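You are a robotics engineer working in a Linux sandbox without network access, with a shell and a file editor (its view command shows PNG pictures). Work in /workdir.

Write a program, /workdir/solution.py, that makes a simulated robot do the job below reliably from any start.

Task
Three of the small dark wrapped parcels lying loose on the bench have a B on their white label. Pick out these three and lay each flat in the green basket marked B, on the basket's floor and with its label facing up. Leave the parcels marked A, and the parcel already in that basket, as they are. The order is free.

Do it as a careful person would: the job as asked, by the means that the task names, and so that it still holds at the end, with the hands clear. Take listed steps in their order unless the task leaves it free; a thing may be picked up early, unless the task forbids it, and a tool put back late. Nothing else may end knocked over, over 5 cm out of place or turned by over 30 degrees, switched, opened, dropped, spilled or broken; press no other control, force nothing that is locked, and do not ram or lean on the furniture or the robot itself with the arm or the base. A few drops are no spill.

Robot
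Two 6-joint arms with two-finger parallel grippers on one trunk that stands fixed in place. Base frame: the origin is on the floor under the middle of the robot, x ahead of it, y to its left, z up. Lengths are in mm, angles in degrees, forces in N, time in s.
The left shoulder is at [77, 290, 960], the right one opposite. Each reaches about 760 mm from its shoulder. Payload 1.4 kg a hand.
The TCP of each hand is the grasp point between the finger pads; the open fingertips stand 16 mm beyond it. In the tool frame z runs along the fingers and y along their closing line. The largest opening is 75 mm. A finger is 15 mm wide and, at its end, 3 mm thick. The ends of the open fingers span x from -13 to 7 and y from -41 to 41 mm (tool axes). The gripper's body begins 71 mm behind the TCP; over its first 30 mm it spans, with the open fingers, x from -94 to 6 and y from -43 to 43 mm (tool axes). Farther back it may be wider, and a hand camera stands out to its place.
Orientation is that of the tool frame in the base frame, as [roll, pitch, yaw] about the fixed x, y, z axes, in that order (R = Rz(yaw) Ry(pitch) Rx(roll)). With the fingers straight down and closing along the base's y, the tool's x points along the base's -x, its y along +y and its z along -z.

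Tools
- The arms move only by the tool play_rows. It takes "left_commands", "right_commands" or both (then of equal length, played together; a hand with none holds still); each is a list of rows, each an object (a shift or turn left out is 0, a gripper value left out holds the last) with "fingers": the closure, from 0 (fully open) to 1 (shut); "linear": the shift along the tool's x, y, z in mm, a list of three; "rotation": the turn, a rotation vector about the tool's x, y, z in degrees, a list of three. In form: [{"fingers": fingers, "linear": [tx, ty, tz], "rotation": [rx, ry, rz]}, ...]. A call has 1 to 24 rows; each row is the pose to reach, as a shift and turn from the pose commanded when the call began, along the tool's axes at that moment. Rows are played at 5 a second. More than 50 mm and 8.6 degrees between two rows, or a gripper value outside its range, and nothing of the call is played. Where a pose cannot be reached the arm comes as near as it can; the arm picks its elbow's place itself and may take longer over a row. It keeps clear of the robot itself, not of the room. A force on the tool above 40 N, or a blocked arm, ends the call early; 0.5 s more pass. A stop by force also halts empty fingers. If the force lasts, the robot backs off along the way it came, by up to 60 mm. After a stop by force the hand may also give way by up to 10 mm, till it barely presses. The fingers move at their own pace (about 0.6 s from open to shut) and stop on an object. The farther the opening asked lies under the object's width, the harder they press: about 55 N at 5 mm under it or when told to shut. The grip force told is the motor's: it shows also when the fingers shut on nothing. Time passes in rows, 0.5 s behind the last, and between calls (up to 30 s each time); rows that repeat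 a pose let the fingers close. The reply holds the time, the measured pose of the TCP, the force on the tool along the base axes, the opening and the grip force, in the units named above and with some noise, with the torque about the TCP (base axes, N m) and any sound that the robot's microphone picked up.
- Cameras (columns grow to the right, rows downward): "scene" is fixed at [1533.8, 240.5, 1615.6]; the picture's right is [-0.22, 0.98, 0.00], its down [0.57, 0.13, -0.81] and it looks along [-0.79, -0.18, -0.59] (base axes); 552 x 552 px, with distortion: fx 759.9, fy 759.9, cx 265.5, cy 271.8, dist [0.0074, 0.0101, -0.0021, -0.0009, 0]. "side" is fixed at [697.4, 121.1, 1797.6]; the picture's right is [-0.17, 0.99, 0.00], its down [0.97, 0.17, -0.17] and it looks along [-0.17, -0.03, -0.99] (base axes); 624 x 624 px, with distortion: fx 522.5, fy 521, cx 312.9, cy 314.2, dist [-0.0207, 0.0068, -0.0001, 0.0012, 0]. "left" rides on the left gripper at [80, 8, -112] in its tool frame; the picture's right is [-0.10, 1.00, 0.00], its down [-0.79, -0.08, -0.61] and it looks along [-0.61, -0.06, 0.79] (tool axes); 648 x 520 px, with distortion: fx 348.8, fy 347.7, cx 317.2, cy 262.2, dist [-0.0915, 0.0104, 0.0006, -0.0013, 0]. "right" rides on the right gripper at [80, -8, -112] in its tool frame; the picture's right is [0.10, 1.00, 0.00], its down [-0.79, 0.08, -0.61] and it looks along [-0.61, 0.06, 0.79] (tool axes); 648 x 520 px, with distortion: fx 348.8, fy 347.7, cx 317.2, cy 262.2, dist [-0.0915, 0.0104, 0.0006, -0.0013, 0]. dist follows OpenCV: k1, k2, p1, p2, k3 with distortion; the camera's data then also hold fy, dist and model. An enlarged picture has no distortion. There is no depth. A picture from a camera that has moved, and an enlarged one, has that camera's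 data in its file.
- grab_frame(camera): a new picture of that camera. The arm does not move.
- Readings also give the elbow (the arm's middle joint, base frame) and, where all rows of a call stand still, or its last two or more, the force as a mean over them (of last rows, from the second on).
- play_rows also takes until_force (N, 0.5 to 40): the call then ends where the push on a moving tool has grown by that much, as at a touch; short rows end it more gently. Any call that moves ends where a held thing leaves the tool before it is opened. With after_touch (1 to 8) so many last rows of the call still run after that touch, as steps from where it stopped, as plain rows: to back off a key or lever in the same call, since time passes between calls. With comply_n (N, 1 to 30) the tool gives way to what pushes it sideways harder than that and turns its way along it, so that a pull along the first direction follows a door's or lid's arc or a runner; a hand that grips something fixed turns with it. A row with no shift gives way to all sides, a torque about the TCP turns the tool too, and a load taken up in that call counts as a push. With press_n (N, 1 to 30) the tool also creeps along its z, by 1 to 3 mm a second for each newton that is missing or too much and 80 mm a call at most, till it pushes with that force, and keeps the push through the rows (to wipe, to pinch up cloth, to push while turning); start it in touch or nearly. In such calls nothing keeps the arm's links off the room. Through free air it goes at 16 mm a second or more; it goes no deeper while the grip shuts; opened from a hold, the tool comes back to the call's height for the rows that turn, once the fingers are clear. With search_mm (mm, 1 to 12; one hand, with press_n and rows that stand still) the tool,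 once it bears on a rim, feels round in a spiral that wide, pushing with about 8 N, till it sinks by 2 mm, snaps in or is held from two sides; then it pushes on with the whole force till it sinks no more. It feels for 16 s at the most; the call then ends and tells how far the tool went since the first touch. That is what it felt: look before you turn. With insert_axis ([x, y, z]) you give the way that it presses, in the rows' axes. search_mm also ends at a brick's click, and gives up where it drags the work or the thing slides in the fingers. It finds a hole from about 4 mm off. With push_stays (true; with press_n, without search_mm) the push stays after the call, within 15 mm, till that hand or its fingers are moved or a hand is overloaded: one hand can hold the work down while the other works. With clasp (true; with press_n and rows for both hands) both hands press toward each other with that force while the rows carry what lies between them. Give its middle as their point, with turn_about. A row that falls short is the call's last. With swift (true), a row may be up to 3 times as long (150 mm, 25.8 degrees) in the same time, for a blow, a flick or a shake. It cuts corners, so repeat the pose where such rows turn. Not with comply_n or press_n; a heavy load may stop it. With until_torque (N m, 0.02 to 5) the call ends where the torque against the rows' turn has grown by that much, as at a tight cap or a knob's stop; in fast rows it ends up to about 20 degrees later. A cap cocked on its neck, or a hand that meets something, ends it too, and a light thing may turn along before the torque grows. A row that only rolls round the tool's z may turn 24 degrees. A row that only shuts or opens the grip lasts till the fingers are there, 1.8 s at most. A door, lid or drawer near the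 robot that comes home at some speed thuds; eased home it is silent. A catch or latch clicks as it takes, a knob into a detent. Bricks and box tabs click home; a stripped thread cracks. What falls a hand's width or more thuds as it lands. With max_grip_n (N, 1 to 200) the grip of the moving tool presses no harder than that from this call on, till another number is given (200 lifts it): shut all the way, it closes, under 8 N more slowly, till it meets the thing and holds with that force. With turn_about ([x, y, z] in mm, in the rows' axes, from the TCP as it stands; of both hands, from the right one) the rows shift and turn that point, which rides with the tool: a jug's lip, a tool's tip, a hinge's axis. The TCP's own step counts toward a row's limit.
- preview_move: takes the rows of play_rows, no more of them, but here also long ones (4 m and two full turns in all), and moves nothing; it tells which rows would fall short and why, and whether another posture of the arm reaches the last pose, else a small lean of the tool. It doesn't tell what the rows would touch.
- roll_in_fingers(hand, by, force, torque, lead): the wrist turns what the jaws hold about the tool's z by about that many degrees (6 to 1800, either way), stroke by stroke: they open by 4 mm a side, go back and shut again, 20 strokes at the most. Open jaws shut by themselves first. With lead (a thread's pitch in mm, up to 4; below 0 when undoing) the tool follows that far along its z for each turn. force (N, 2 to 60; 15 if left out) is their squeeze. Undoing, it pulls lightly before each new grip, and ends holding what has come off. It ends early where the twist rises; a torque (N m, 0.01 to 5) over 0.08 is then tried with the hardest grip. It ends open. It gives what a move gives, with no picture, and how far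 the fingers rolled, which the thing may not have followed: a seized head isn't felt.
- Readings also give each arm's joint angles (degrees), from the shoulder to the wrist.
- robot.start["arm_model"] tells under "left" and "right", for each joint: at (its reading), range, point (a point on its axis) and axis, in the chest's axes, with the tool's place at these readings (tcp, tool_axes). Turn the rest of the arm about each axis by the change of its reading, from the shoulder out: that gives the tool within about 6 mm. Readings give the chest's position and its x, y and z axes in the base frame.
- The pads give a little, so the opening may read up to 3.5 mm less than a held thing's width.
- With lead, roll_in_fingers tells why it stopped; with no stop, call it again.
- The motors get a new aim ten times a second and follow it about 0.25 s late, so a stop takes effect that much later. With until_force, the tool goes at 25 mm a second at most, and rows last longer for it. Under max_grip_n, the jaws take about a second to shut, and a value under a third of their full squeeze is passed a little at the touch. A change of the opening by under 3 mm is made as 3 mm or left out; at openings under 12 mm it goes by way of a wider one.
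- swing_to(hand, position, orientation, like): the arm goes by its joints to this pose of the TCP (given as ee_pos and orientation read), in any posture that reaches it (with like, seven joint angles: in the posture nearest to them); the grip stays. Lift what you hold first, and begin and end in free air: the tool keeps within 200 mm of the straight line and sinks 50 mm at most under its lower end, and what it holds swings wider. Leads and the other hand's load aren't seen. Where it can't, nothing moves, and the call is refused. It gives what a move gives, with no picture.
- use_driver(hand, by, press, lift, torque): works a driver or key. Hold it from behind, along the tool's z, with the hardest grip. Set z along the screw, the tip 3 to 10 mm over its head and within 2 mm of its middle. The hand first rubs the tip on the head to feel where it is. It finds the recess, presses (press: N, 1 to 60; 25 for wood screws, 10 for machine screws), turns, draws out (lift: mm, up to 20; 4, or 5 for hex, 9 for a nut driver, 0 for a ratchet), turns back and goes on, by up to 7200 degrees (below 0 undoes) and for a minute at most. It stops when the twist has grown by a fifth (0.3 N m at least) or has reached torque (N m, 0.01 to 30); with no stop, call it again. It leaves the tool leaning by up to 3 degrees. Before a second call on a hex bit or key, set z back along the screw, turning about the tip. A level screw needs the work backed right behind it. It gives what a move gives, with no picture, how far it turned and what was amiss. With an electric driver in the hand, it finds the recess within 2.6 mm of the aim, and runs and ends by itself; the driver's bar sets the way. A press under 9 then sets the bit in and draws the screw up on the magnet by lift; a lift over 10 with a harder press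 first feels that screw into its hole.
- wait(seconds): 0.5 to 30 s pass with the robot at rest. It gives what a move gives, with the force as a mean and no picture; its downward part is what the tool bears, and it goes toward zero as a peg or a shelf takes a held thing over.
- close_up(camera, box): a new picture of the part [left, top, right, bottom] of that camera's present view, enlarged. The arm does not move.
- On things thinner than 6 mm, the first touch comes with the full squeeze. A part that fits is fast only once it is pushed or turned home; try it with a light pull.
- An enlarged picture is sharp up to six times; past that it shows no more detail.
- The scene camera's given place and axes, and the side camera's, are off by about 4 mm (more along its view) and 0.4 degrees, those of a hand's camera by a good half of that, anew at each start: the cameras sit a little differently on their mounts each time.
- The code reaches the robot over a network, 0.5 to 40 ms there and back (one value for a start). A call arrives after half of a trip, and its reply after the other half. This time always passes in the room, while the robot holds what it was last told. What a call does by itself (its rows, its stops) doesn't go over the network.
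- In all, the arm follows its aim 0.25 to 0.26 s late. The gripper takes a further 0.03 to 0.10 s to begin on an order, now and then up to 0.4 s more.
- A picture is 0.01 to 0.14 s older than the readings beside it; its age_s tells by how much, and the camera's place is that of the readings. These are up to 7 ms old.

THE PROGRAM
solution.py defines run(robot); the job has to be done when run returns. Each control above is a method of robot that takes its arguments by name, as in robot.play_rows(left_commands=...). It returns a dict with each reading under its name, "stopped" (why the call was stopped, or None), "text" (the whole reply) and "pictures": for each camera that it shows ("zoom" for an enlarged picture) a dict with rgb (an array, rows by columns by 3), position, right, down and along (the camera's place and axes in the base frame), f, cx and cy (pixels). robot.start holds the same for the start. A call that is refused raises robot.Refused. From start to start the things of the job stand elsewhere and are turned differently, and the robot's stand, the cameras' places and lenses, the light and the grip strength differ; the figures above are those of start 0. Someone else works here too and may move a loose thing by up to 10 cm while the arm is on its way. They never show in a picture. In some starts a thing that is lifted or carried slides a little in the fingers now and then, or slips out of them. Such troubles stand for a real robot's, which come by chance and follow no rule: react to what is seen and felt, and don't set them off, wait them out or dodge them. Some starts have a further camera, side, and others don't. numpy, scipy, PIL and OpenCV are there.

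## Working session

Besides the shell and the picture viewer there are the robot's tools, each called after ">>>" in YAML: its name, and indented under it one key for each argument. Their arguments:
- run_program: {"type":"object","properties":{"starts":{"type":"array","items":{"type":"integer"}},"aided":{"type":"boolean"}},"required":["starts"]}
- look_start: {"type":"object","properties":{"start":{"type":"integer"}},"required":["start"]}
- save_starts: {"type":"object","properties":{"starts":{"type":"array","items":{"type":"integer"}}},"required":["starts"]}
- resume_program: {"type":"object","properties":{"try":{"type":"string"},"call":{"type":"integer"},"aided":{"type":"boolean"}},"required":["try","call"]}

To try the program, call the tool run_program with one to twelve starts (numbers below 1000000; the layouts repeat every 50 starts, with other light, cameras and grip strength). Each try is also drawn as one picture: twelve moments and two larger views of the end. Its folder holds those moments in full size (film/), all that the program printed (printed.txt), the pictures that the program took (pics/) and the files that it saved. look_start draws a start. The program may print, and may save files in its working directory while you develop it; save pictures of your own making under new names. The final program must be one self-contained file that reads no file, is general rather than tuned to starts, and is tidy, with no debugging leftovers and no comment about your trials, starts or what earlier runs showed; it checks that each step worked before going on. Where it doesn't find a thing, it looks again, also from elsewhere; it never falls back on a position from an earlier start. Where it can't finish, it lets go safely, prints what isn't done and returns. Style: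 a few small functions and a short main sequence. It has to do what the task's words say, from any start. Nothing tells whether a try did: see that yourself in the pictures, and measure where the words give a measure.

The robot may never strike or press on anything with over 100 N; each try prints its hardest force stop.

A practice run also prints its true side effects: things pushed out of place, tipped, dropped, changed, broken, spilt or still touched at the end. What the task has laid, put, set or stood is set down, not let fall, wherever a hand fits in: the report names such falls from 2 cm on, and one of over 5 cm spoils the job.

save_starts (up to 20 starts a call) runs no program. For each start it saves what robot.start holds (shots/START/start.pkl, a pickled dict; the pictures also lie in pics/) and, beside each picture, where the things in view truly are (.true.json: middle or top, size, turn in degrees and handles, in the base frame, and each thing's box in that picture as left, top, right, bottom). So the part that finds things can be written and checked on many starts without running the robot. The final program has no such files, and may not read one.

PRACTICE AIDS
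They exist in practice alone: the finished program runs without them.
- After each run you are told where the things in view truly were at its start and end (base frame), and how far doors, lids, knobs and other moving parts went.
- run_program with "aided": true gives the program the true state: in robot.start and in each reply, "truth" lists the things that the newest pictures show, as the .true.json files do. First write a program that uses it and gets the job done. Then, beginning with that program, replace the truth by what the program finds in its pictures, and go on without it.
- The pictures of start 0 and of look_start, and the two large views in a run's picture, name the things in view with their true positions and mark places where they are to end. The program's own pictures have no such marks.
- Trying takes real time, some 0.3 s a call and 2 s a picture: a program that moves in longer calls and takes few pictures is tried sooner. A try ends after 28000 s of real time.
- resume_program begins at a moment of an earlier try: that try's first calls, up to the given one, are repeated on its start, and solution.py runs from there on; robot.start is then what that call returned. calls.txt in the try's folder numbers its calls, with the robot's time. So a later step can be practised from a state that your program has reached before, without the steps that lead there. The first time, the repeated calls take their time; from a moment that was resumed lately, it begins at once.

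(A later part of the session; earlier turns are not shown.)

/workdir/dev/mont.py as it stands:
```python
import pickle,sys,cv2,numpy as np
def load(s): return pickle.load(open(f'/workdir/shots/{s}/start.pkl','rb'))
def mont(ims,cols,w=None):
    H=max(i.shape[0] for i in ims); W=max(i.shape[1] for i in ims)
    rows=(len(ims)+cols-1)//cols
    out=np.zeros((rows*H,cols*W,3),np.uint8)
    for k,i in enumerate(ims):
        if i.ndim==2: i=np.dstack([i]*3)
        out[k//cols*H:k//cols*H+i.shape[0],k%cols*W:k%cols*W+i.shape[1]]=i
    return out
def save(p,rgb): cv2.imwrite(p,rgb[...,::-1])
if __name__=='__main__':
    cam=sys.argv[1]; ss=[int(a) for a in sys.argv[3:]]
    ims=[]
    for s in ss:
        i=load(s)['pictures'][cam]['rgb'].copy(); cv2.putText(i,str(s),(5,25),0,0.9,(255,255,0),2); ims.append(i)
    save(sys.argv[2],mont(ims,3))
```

View /workdir/view/a.png

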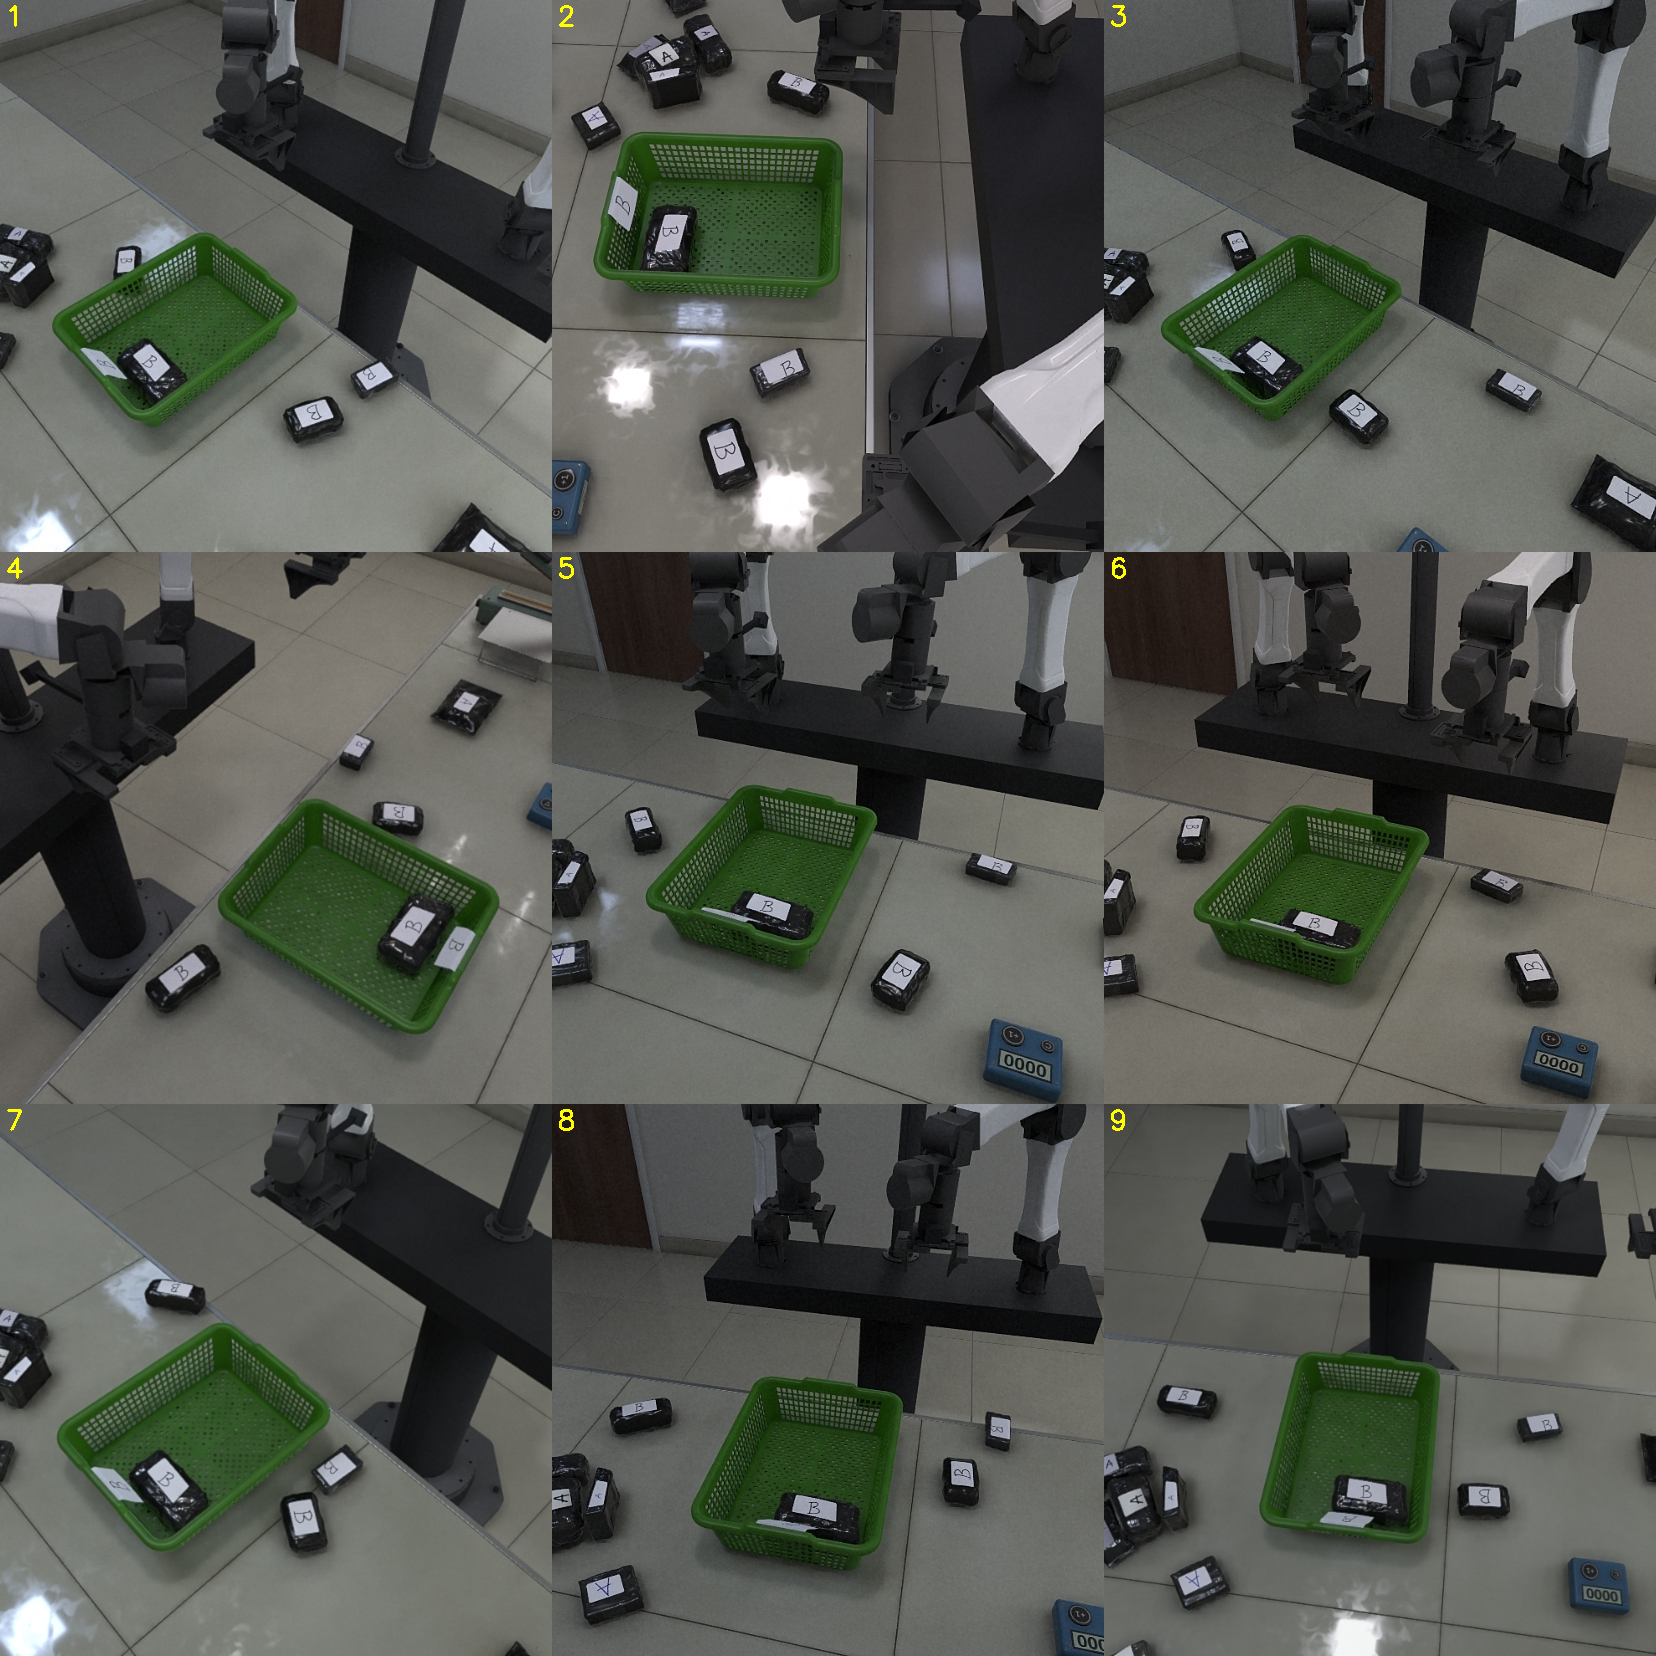

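View /workdir/view/b.png

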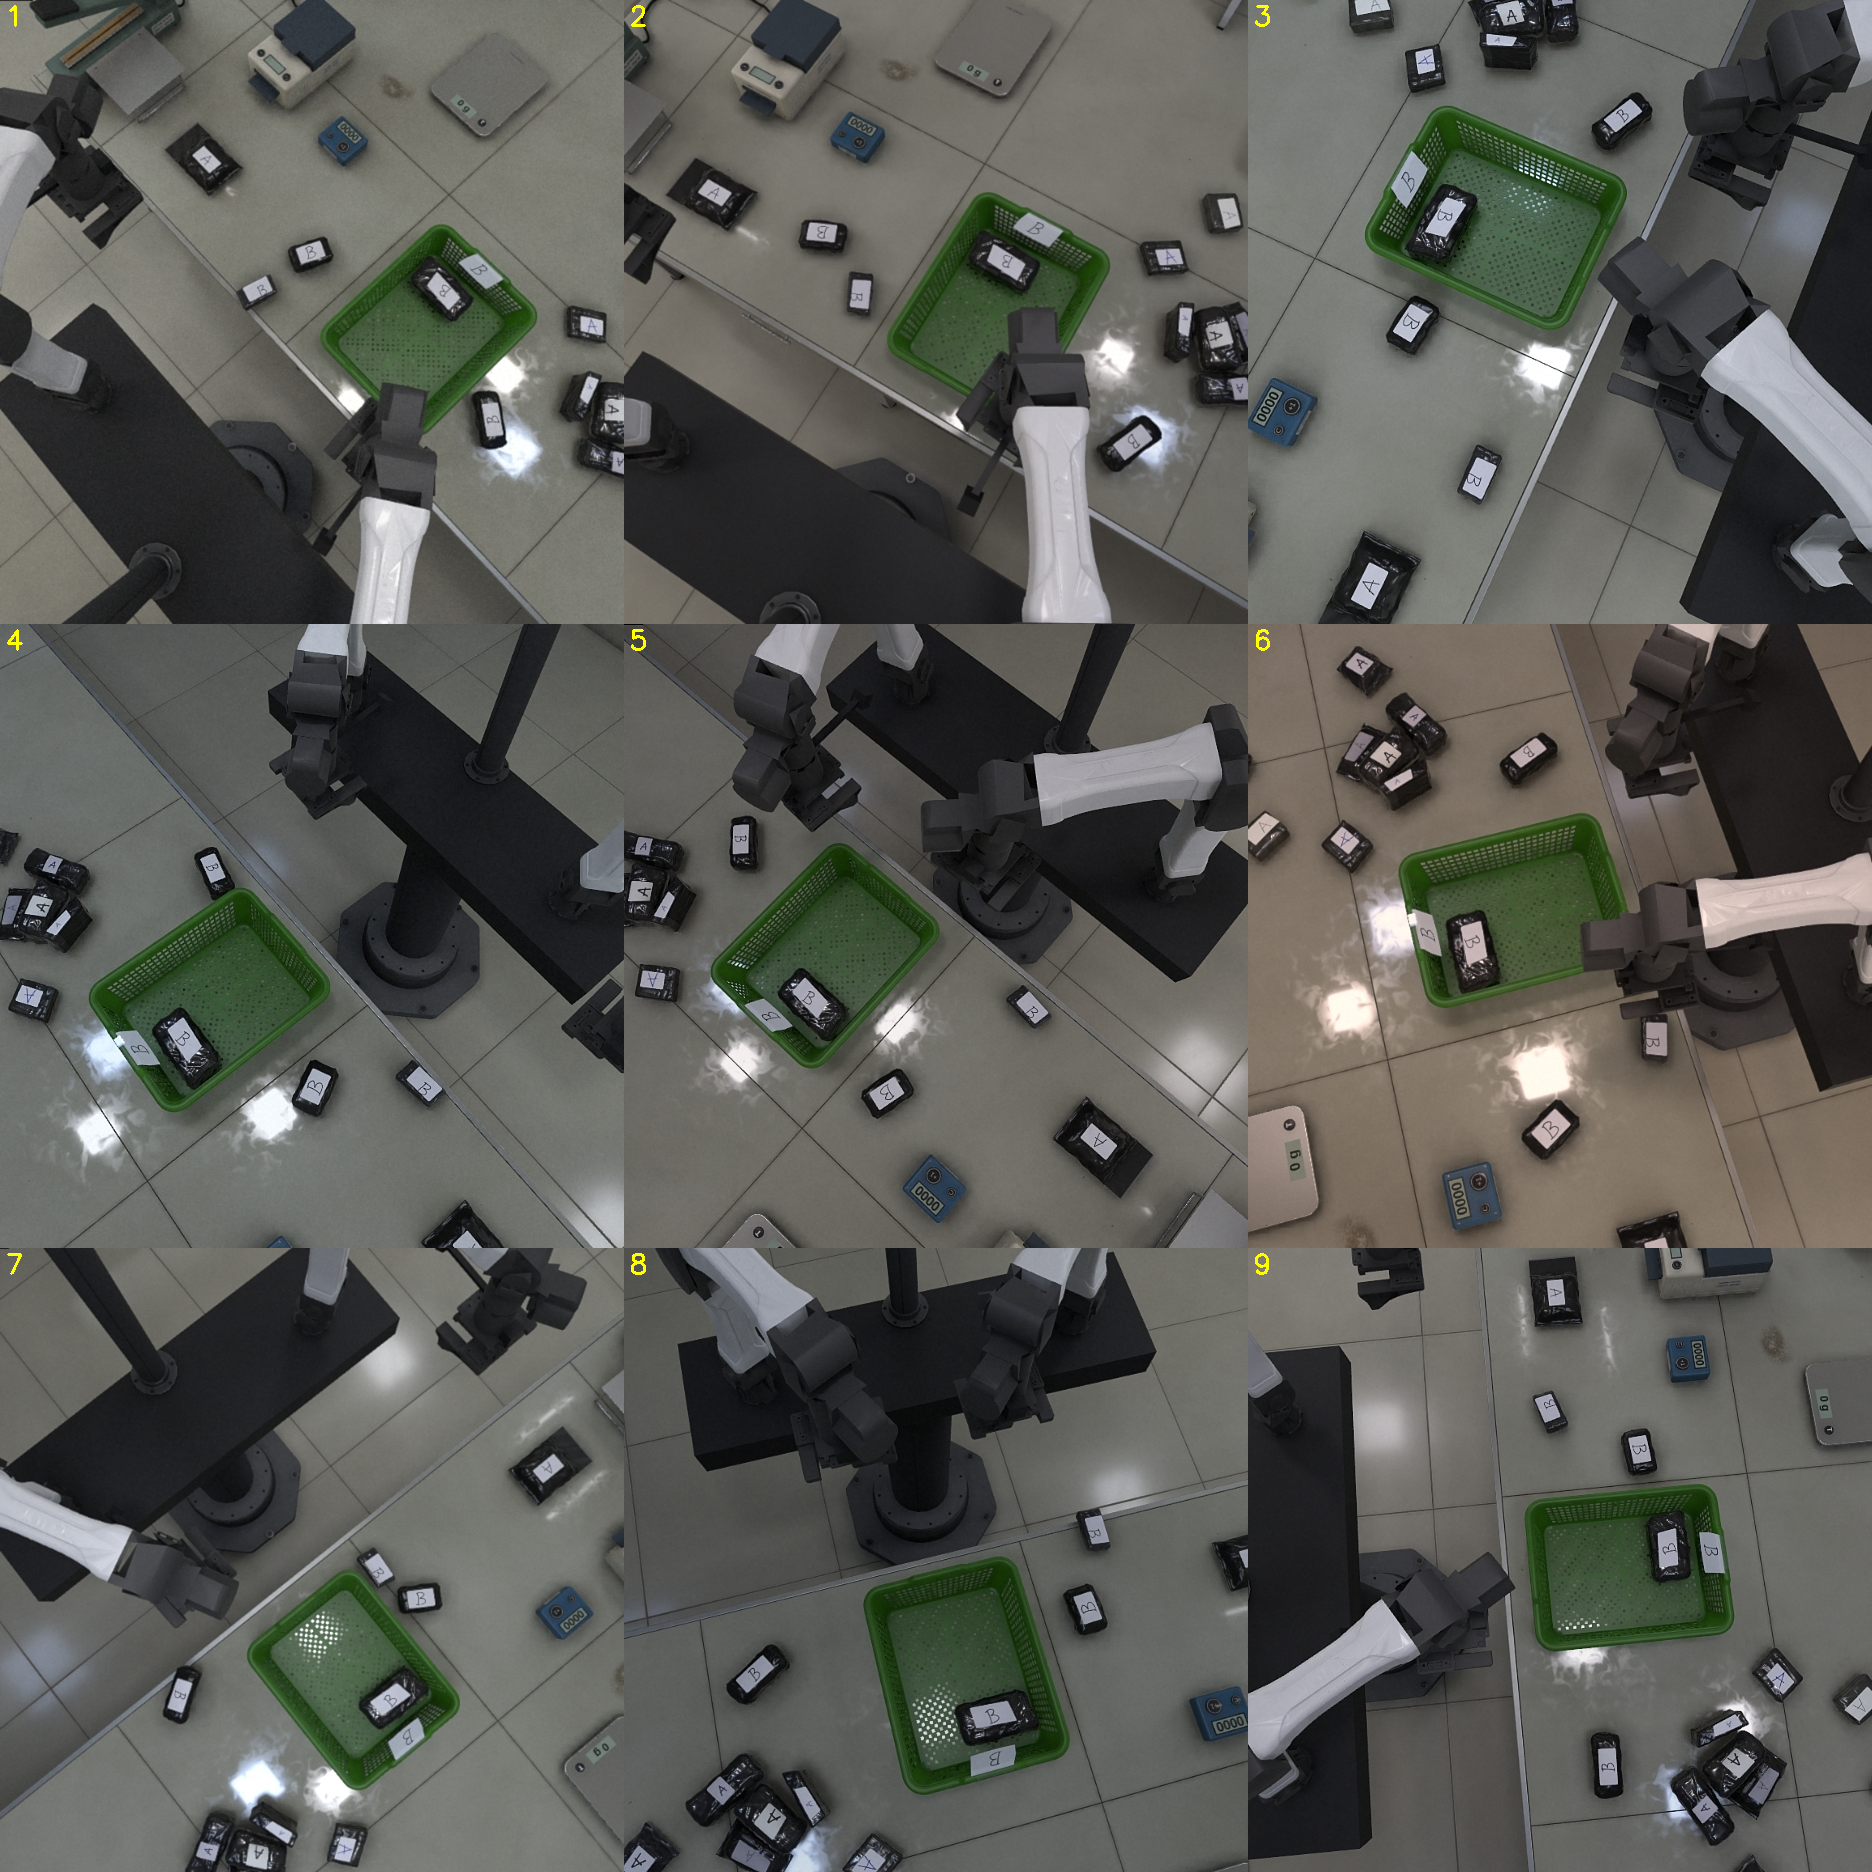

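```bash
cd /workdir; python3 - <<'E'
import json,pickle,glob
for s in range(6,20):
    T={}
    for f in glob.glob(f'shots/{s}/pics/*.true.json'):
        for t in json.load(open(f))['things']: T[t['name']]=t
    st=pickle.load(open(f'shots/{s}/start.pkl','rb'))
    print(s,list(st['pictures']),st['left_ee_pos'],st['right_ee_pos'], st['pictures']['scene']['position'],st['pictures']['scene']['f'],st['pictures']['left']['f'])
    for t in T.values():
        if 'size' in t: print('    ',t['name'],t['centre'],t['size'],t['yaw'])
        else: print('    ',t)
E
```

```text
6 ['scene', 'right', 'left', 'side'] [357.2, 239.2, 981.6] [268.4, -52.6, 1008.2] [1409.7  451.5 1520.9] 759.9 348.8
     8 by 4 by 2 cm boxed parcel [378.0, 280.0, 762.0] [78.0, 44.0, 23.0] 73.0
     basket [540.0, 30.0, 800.0] [269.0, 342.0, 100.0] -90.0
     9 by 6 by 3 cm bundled parcel [575.0, 377.0, 767.0] [86.0, 57.0, 33.0] -150.0
     11 by 5 by 4 cm bundled parcel [445.0, -267.0, 771.0] [109.0, 50.0, 42.0] 25.0
     13 by 7 by 5 cm bundled parcel [625.0, 66.0, 778.0] [131.0, 71.0, 48.0] -90.0
     unsealed soft mailer [470.0, 618.0, 765.0] [151.0, 95.0, 30.0] -90.0
     {'name': 'parcel counter add key', 'centre': [699.0, 424.0, 781.0], 'handles': [[699.0, 424.0, 783.0]], 'moves': 'slides', 'axis': [0.0, 0.0, -1.0], 'now': -0.0, 'shut_open': [0.0, 2.0]}
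7 ['scene', 'right', 'left', 'side'] [276.1, 442.0, 980.6] [288.3, -168.4, 982.0] [ 956.1  429.2 1686.6] 689.9 348.8
     8 by 4 by 2 cm boxed parcel [509.0, 103.0, 762.0] [78.0, 44.0, 23.0] -5.0
     basket [640.0, -70.0, 800.0] [269.0, 342.0, 100.0] -90.0
     9 by 6 by 3 cm bundled parcel [610.0, 132.0, 767.0] [86.0, 57.0, 33.0] 58.0
     11 by 5 by 4 cm bundled parcel [461.0, -353.0, 771.0] [109.0, 50.0, 42.0] -57.0
     unsealed soft mailer [570.0, 518.0, 765.0] [151.0, 95.0, 30.0] -90.0
8 ['scene', 'right', 'left', 'side'] [257.9, 81.3, 981.6] [289.0, -166.8, 1031.6] [1247.    82.6 1455.3] 560.4 348.8
     8 by 4 by 2 cm boxed parcel [445.0, 236.0, 762.0] [78.0, 44.0, 23.0] -3.0
     basket [640.0, -70.0, 800.0] [269.0, 342.0, 100.0] -90.0
     9 by 6 by 3 cm bundled parcel [585.0, 173.0, 767.0] [86.0, 57.0, 33.0] -177.0
     11 by 5 by 4 cm bundled parcel [555.0, -409.0, 771.0] [109.0, 50.0, 42.0] 121.0
9 ['scene', 'right', 'left', 'side'] [259.6, 470.1, 979.9] [317.4, -105.9, 982.6] [1115.8   71.8 1712.3] 592.5 348.8
     8 by 4 by 2 cm boxed parcel [535.0, 309.0, 762.0] [78.0, 44.0, 23.0] 107.0
     basket [640.0, -20.0, 800.0] [269.0, 342.0, 100.0] -90.0
     9 by 6 by 3 cm bundled parcel [695.0, 207.0, 767.0] [86.0, 57.0, 33.0] -85.0
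     11 by 5 by 4 cm bundled parcel [570.0, -357.0, 771.0] [109.0, 50.0, 42.0] 87.0
     unsealed soft mailer [570.0, 568.0, 765.0] [151.0, 95.0, 30.0] -90.0
10 ['scene', 'right', 'left', 'side'] [269.2, 452.4, 1002.3] [338.0, -200.9, 981.9] [1044.4  435.6 1612.8] 634.7 348.8
     8 by 4 by 2 cm boxed parcel [489.0, 180.0, 762.0] [78.0, 44.0, 23.0] 160.0
     basket [640.0, -70.0, 800.0] [269.0, 342.0, 100.0] -90.0
     9 by 6 by 3 cm bundled parcel [750.0, 173.0, 767.0] [86.0, 57.0, 33.0] 127.0
     11 by 5 by 4 cm bundled parcel [619.0, -316.0, 771.0] [109.0, 50.0, 42.0] -127.0
     unsealed soft mailer [570.0, 518.0, 765.0] [151.0, 95.0, 30.0] -90.0
11 ['scene', 'right', 'left', 'side'] [267.8, 457.7, 980.7] [312.0, -114.7, 982.3] [1182.5  233.6 1591.1] 545.5 348.8
     8 by 4 by 2 cm boxed parcel [527.0, 122.0, 762.0] [78.0, 44.0, 23.0] -96.0
     basket [640.0, -70.0, 800.0] [269.0, 342.0, 100.0] -90.0
     9 by 6 by 3 cm bundled parcel [628.0, 281.0, 767.0] [86.0, 57.0, 33.0] 107.0
     11 by 5 by 4 cm bundled parcel [521.0, -291.0, 771.0] [109.0, 50.0, 42.0] 90.0
     unsealed soft mailer [570.0, 518.0, 765.0] [151.0, 95.0, 30.0] -90.0
12 ['scene', 'right', 'left', 'side'] [231.3, 501.8, 981.1] [260.6, -80.7, 981.7] [ 559.7  668.  1633.7] 687.8 348.8
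     8 by 4 by 2 cm boxed parcel [447.0, 296.0, 762.0] [78.0, 44.0, 23.0] 70.0
     basket [540.0, 30.0, 800.0] [269.0, 342.0, 100.0] -90.0
     9 by 6 by 3 cm bundled parcel [508.0, 395.0, 767.0] [86.0, 57.0, 33.0] -4.0
     11 by 5 by 4 cm bundled parcel [349.0, -238.0, 771.0] [109.0, 50.0, 42.0] 75.0
     unsealed soft mailer [470.0, 618.0, 765.0] [151.0, 95.0, 30.0] -90.0
     13 by 7 by 5 cm bundled parcel [625.0, 66.0, 778.0] [131.0, 71.0, 48.0] -90.0
13 ['scene', 'right', 'left', 'side'] [253.5, 98.5, 1020.6] [289.7, -164.3, 981.7] [ 973.1  195.7 1476.7] 628.7 348.8
     8 by 4 by 2 cm boxed parcel [384.0, 121.0, 762.0] [78.0, 44.0, 23.0] -36.0
     basket [540.0, -70.0, 800.0] [269.0, 342.0, 100.0] -90.0
     9 by 6 by 3 cm bundled parcel [574.0, 173.0, 767.0] [86.0, 57.0, 33.0] 25.0
     11 by 5 by 4 cm bundled parcel [395.0, -303.0, 771.0] [109.0, 50.0, 42.0] 41.0
     13 by 7 by 5 cm bundled parcel [625.0, -34.0, 778.0] [131.0, 71.0, 48.0] -90.0
14 ['scene', 'right', 'left', 'side'] [255.4, 471.0, 980.7] [315.8, -107.8, 982.5] [ 988.1  570.  1486.9] 471.9 348.8
     8 by 4 by 2 cm boxed parcel [401.0, 199.0, 762.0] [78.0, 44.0, 23.0] 98.0
     basket [590.0, -20.0, 800.0] [269.0, 342.0, 100.0] -90.0
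     9 by 6 by 3 cm bundled parcel [572.0, 332.0, 767.0] [86.0, 57.0, 33.0] 69.0
     11 by 5 by 4 cm bundled parcel [573.0, -338.0, 771.0] [109.0, 50.0, 42.0] -102.0
     unsealed soft mailer [520.0, 568.0, 765.0] [151.0, 95.0, 30.0] -90.0
     13 by 7 by 5 cm bundled parcel [675.0, 16.0, 778.0] [131.0, 71.0, 48.0] -90.0
15 ['scene', 'right', 'left', 'side'] [277.6, 186.8, 1032.9] [263.6, -71.7, 1019.5] [1174.6  152.7 1356. ] 623.3 348.8
     8 by 4 by 2 cm boxed parcel [430.0, 263.0, 762.0] [78.0, 44.0, 23.0] -116.0
     basket [590.0, 30.0, 800.0] [269.0, 342.0, 100.0] -90.0
     9 by 6 by 3 cm bundled parcel [515.0, 241.0, 767.0] [86.0, 57.0, 33.0] 80.0
     11 by 5 by 4 cm bundled parcel [491.0, -254.0, 771.0] [109.0, 50.0, 42.0] 127.0
16 ['scene', 'right', 'left', 'side'] [260.4, 464.0, 981.8] [316.9, -105.6, 981.9] [1169.5  477.4 1380.1] 473.4 348.8
     8 by 4 by 2 cm boxed parcel [464.0, 260.0, 762.0] [78.0, 44.0, 23.0] 78.0
     basket [590.0, -70.0, 800.0] [269.0, 342.0, 100.0] -90.0
     9 by 6 by 3 cm bundled parcel [616.0, 287.0, 767.0] [86.0, 57.0, 33.0] 89.0
     11 by 5 by 4 cm bundled parcel [544.0, -302.0, 771.0] [109.0, 50.0, 42.0] 136.0
     unsealed soft mailer [520.0, 518.0, 765.0] [151.0, 95.0, 30.0] -90.0
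     13 by 7 by 5 cm bundled parcel [675.0, -34.0, 778.0] [131.0, 71.0, 48.0] -90.0
17 ['scene', 'right', 'left', 'side'] [308.2, 125.2, 982.4] [304.3, -132.7, 982.0] [1006.5  336.1 1476. ] 576.1 348.8
     8 by 4 by 2 cm boxed parcel [421.0, 226.0, 762.0] [78.0, 44.0, 23.0] -37.0
     basket [590.0, 30.0, 800.0] [269.0, 342.0, 100.0] -90.0
     9 by 6 by 3 cm bundled parcel [545.0, 219.0, 767.0] [86.0, 57.0, 33.0] 160.0
     11 by 5 by 4 cm bundled parcel [530.0, -331.0, 771.0] [109.0, 50.0, 42.0] -62.0
     13 by 7 by 5 cm bundled parcel [675.0, 66.0, 778.0] [131.0, 71.0, 48.0] -90.0
18 ['scene', 'right', 'left', 'side'] [259.2, 468.9, 982.0] [297.7, -152.2, 982.0] [1220.1  273.3 1564.6] 539.3 348.8
     8 by 4 by 2 cm boxed parcel [568.0, 221.0, 762.0] [78.0, 44.0, 23.0] 157.0
     basket [640.0, -20.0, 800.0] [269.0, 342.0, 100.0] -90.0
     9 by 6 by 3 cm bundled parcel [716.0, 271.0, 767.0] [86.0, 57.0, 33.0] 136.0
     11 by 5 by 4 cm bundled parcel [498.0, -317.0, 771.0] [109.0, 50.0, 42.0] 65.0
     unsealed soft mailer [570.0, 568.0, 765.0] [151.0, 95.0, 30.0] -90.0
19 ['scene', 'right', 'left', 'side'] [275.3, 448.2, 981.6] [310.8, -131.2, 985.9] [1231.9   -7.5 1452.8] 497.2 348.8
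     8 by 4 by 2 cm boxed parcel [455.0, 233.0, 762.0] [78.0, 44.0, 23.0] -114.0
     basket [540.0, -70.0, 800.0] [269.0, 342.0, 100.0] -90.0
     9 by 6 by 3 cm bundled parcel [645.0, 111.0, 767.0] [86.0, 57.0, 33.0] -1.0
     11 by 5 by 4 cm bundled parcel [511.0, -375.0, 771.0] [109.0, 50.0, 42.0] -71.0
     unsealed soft mailer [470.0, 518.0, 765.0] [151.0, 95.0, 30.0] -90.0
     13 by 7 by 5 cm bundled parcel [625.0, -34.0, 778.0] [131.0, 71.0, 48.0] -90.0
```

>>> save_starts:
  starts: [20,21,22,23,24,25,26,27,28,29,50,51,52,53,54,55,56,57,58,59]

```text
shots/20: start.pkl, pics/000_scene.true.json, pics/000_right.true.json, pics/000_left.true.json, pics/000_side.true.json
shots/21: start.pkl, pics/000_scene.true.json, pics/000_right.true.json, pics/000_left.true.json, pics/000_side.true.json
shots/22: start.pkl, pics/000_scene.true.json, pics/000_right.true.json, pics/000_left.true.json, pics/000_side.true.json
shots/23: start.pkl, pics/000_scene.true.json, pics/000_right.true.json, pics/000_left.true.json, pics/000_side.true.json
shots/24: start.pkl, pics/000_scene.true.json, pics/000_right.true.json, pics/000_left.true.json, pics/000_side.true.json
shots/25: start.pkl, pics/000_scene.true.json, pics/000_right.true.json, pics/000_left.true.json, pics/000_side.true.json
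shots/26: start.pkl, pics/000_scene.true.json, pics/000_right.true.json, pics/000_left.true.json, pics/000_side.true.json
shots/27: start.pkl, pics/000_scene.true.json, pics/000_right.true.json, pics/000_left.true.json, pics/000_side.true.json
shots/28: start.pkl, pics/000_scene.true.json, pics/000_right.true.json, pics/000_left.true.json, pics/000_side.true.json
shots/29: start.pkl, pics/000_scene.true.json, pics/000_right.true.json, pics/000_left.true.json, pics/000_side.true.json
shots/50: start.pkl, pics/000_scene.true.json, pics/000_right.true.json, pics/000_left.true.json, pics/000_side.true.json
shots/51: start.pkl, pics/000_scene.true.json, pics/000_right.true.json, pics/000_left.true.json, pics/000_side.true.json
shots/52: start.pkl, pics/000_scene.true.json, pics/000_right.true.json, pics/000_left.true.json, pics/000_side.true.json
shots/53: start.pkl, pics/000_scene.true.json, pics/000_right.true.json, pics/000_left.true.json, pics/000_side.true.json
shots/54: start.pkl, pics/000_scene.true.json, pics/000_right.true.json, pics/000_left.true.json, pics/000_side.true.json
shots/55: start.pkl, pics/000_scene.true.json, pics/000_right.true.json, pics/000_left.true.json, pics/000_side.true.json
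shots/56: start.pkl, pics/000_scene.true.json, pics/000_right.true.json, pics/000_left.true.json, pics/000_side.true.json
shots/57: start.pkl, pics/000_scene.true.json, pics/000_right.true.json, pics/000_left.true.json, pics/000_side.true.json
shots/58: start.pkl, pics/000_scene.true.json, pics/000_right.true.json, pics/000_left.true.json, pics/000_side.true.json
shots/59: start.pkl, pics/000_scene.true.json, pics/000_right.true.json, pics/000_left.true.json, pics/000_side.true.json
```

```bash
cd /workdir; python3 - <<'E'
import json,pickle,glob,os,numpy as np
for s in sorted(map(int,os.listdir('shots'))):
    T={}
    for f in glob.glob(f'shots/{s}/pics/*.true.json'):
        for t in json.load(open(f))['things']: T[t['name']]=t
    st=pickle.load(open(f'shots/{s}/start.pkl','rb'))
    b=np.array(T['basket']['centre'])
    o=f"{s} {len(st['pictures'])} {b[:2]} {T['basket']['yaw']} "
    for n in ['8 by 4 by 2 cm boxed parcel','9 by 6 by 3 cm bundled parcel','11 by 5 by 4 cm bundled parcel']:
        o+=f" {(np.array(T[n]['centre'])-b)[:2]} {T[n]['yaw']:.0f} |" if n in T else ' none |'
    p=st['pictures']
    print(o,p['scene']['position'].round(),p['scene']['rgb'].shape[:2],p['left']['rgb'].shape[:2],p['left']['f'])
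E
python3 dev/mont.py scene view/a.png 10 11 12 13 14 15 16 17 18 19 20 21; python3 dev/mont.py scene view/b.png 22 23 24 25 26 27 28 29 50 51 52 53
```

```text
0 4 [640. -20.] -90.0  [-129.  363.] 163 | [ 56. 317.] -115 | [-160. -317.] 144 | [1534.  240. 1616.] (552, 552) (520, 648) 348.8
1 4 [590. -20.] -90.0  [-183.  285.] -14 | [-51. 269.] -24 | [ -29. -207.] 53 | [ 916.  533. 1556.] (552, 552) (520, 648) 348.8
2 4 [540. -20.] -90.0  [-96. 231.] -153 | [-35. 350.] 114 | [ -88. -304.] 155 | [ 383.  614. 1662.] (552, 552) (520, 648) 348.8
3 4 [640.  30.] -90.0  [-142.  366.] 91 | [ 55. 203.] 84 | [-103. -259.] -115 | [1040.  534. 1451.] (552, 552) (520, 648) 348.8
4 4 [640.  30.] -90.0  [-186.  336.] 95 | [-44. 228.] -154 | [-153. -220.] 76 | [ 807. -436. 1598.] (552, 552) (520, 648) 348.8
5 4 [540. -70.] -90.0  [-172.  335.] 82 | [112. 243.] -15 | [ -50. -292.] 45 | [1138.  233. 1384.] (552, 552) (520, 648) 348.8
6 4 [540.  30.] -90.0  [-162.  250.] 73 | [ 35. 347.] -150 | [ -95. -297.] 25 | [1410.  452. 1521.] (552, 552) (520, 648) 348.8
7 4 [640. -70.] -90.0  [-131.  173.] -5 | [-30. 202.] 58 | [-179. -283.] -57 | [ 956.  429. 1687.] (552, 552) (520, 648) 348.8
8 4 [640. -70.] -90.0  [-195.  306.] -3 | [-55. 243.] -177 | [ -85. -339.] 121 | [1247.   83. 1455.] (552, 552) (520, 648) 348.8
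9 4 [640. -20.] -90.0  [-105.  329.] 107 | [ 55. 227.] -85 | [ -70. -337.] 87 | [1116.   72. 1712.] (552, 552) (520, 648) 348.8
10 4 [640. -70.] -90.0  [-151.  250.] 160 | [110. 243.] 127 | [ -21. -246.] -127 | [1044.  436. 1613.] (552, 552) (520, 648) 348.8
11 4 [640. -70.] -90.0  [-113.  192.] -96 | [-12. 351.] 107 | [-119. -221.] 90 | [1182.  234. 1591.] (552, 552) (520, 648) 348.8
12 4 [540.  30.] -90.0  [-93. 266.] 70 | [-32. 365.] -4 | [-191. -268.] 75 | [ 560.  668. 1634.] (552, 552) (520, 648) 348.8
13 4 [540. -70.] -90.0  [-156.  191.] -36 | [ 34. 243.] 25 | [-145. -233.] 41 | [ 973.  196. 1477.] (552, 552) (520, 648) 348.8
14 4 [590. -20.] -90.0  [-189.  219.] 98 | [-18. 352.] 69 | [ -17. -318.] -102 | [ 988.  570. 1487.] (552, 552) (520, 648) 348.8
15 4 [590.  30.] -90.0  [-160.  233.] -116 | [-75. 211.] 80 | [ -99. -284.] 127 | [1175.  153. 1356.] (552, 552) (520, 648) 348.8
16 4 [590. -70.] -90.0  [-126.  330.] 78 | [ 26. 357.] 89 | [ -46. -232.] 136 | [1170.  477. 1380.] (552, 552) (520, 648) 348.8
17 4 [590.  30.] -90.0  [-169.  196.] -37 | [-45. 189.] 160 | [ -60. -361.] -62 | [1006.  336. 1476.] (552, 552) (520, 648) 348.8
18 4 [640. -20.] -90.0  [-72. 241.] 157 | [ 76. 291.] 136 | [-142. -297.] 65 | [1220.  273. 1565.] (552, 552) (520, 648) 348.8
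19 4 [540. -70.] -90.0  [-85. 303.] -114 | [105. 181.] -1 | [ -29. -305.] -71 | [1232.   -8. 1453.] (552, 552) (520, 648) 348.8
20 4 [540. -20.] -90.0  [-174.  332.] -155 | [ 47. 353.] 83 | [-119. -218.] -85 | [1023. -171. 1514.] (552, 552) (520, 648) 348.8
21 4 [540. -20.] -90.0  [-77. 226.] 96 | [ 46. 303.] 158 | [-169. -258.] 125 | [1223.  -47. 1419.] (552, 552) (520, 648) 348.8
22 4 [540. -20.] -90.0  [-176.  230.] 141 | [ 83. 306.] -158 | [ -27. -193.] -161 | [1081.  274. 1347.] (552, 552) (520, 648) 348.8
23 4 [640. -70.] -90.0  [-151.  356.] -121 | [-16. 325.] -156 | [ -46. -249.] 102 | [1140.  320. 1457.] (552, 552) (520, 648) 348.8
24 4 [590. -20.] -90.0  [-191.  187.] -28 | [-46. 285.] -65 | [-142. -311.] -9 | [1042.   56. 1635.] (552, 552) (520, 648) 348.8
25 4 [540. -70.] -90.0  [-192.  316.] -49 | [ 76. 288.] 95 | [-110. -300.] 96 | [1104.  -32. 1504.] (552, 552) (520, 648) 348.8
26 4 [540. -20.] -90.0  [-94. 215.] 151 | [-23. 336.] -54 | [ -32. -194.] 24 | [1472.  179. 1494.] (552, 552) (520, 648) 348.8
27 4 [540. -20.] -90.0  [-178.  260.] -27 | [132. 292.] -144 | [-108. -357.] -134 | [1077.  104. 1541.] (552, 552) (520, 648) 348.8
28 4 [540. -20.] -90.0  [-44. 201.] 24 | [ 31. 338.] -160 | [  12. -173.] 180 | [ 374. -461. 1528.] (552, 552) (520, 648) 348.8
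29 4 [540. -20.] -90.0  [-136.  254.] 143 | [ 54. 226.] 101 | [ -62. -209.] -150 | [ 589.  462. 1588.] (552, 552) (520, 648) 348.8
50 4 [640. -20.] -90.0  [-129.  363.] 163 | [ 56. 317.] -115 | [-160. -317.] 144 | [1091. -423. 1583.] (552, 552) (520, 648) 348.8
51 4 [590. -20.] -90.0  [-183.  285.] -14 | [-51. 269.] -24 | [ -29. -207.] 53 | [1068.  373. 1389.] (552, 552) (520, 648) 348.8
52 4 [540. -20.] -90.0  [-96. 231.] -153 | [-35. 350.] 114 | [ -88. -304.] 155 | [1114.  161. 1576.] (552, 552) (520, 648) 348.8
53 4 [640.  30.] -90.0  [-142.  366.] 91 | [ 55. 203.] 84 | [-103. -259.] -115 | [1119.  216. 1545.] (552, 552) (520, 648) 348.8
54 4 [640.  30.] -90.0  [-186.  336.] 95 | [-44. 228.] -154 | [-153. -220.] 76 | [ 611. -474. 1629.] (552, 552) (520, 648) 348.8
55 4 [540. -70.] -90.0  [-172.  335.] 82 | [112. 243.] -15 | [ -50. -292.] 45 | [ 992.  424. 1552.] (552, 552) (520, 648) 348.8
56 4 [540.  30.] -90.0  [-162.  250.] 73 | [ 35. 347.] -150 | [ -95. -297.] 25 | [ 781.  752. 1866.] (552, 552) (520, 648) 348.8
57 4 [640. -70.] -90.0  [-131.  173.] -5 | [-30. 202.] 58 | [-179. -283.] -57 | [1189.  239. 1586.] (552, 552) (520, 648) 348.8
58 4 [640. -70.] -90.0  [-195.  306.] -3 | [-55. 243.] -177 | [ -85. -339.] 121 | [1126.   76. 1678.] (552, 552) (520, 648) 348.8
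59 4 [640. -20.] -90.0  [-105.  329.] 107 | [ 55. 227.] -85 | [ -70. -337.] 87 | [1291. -257. 1478.] (552, 552) (520, 648) 348.8
```

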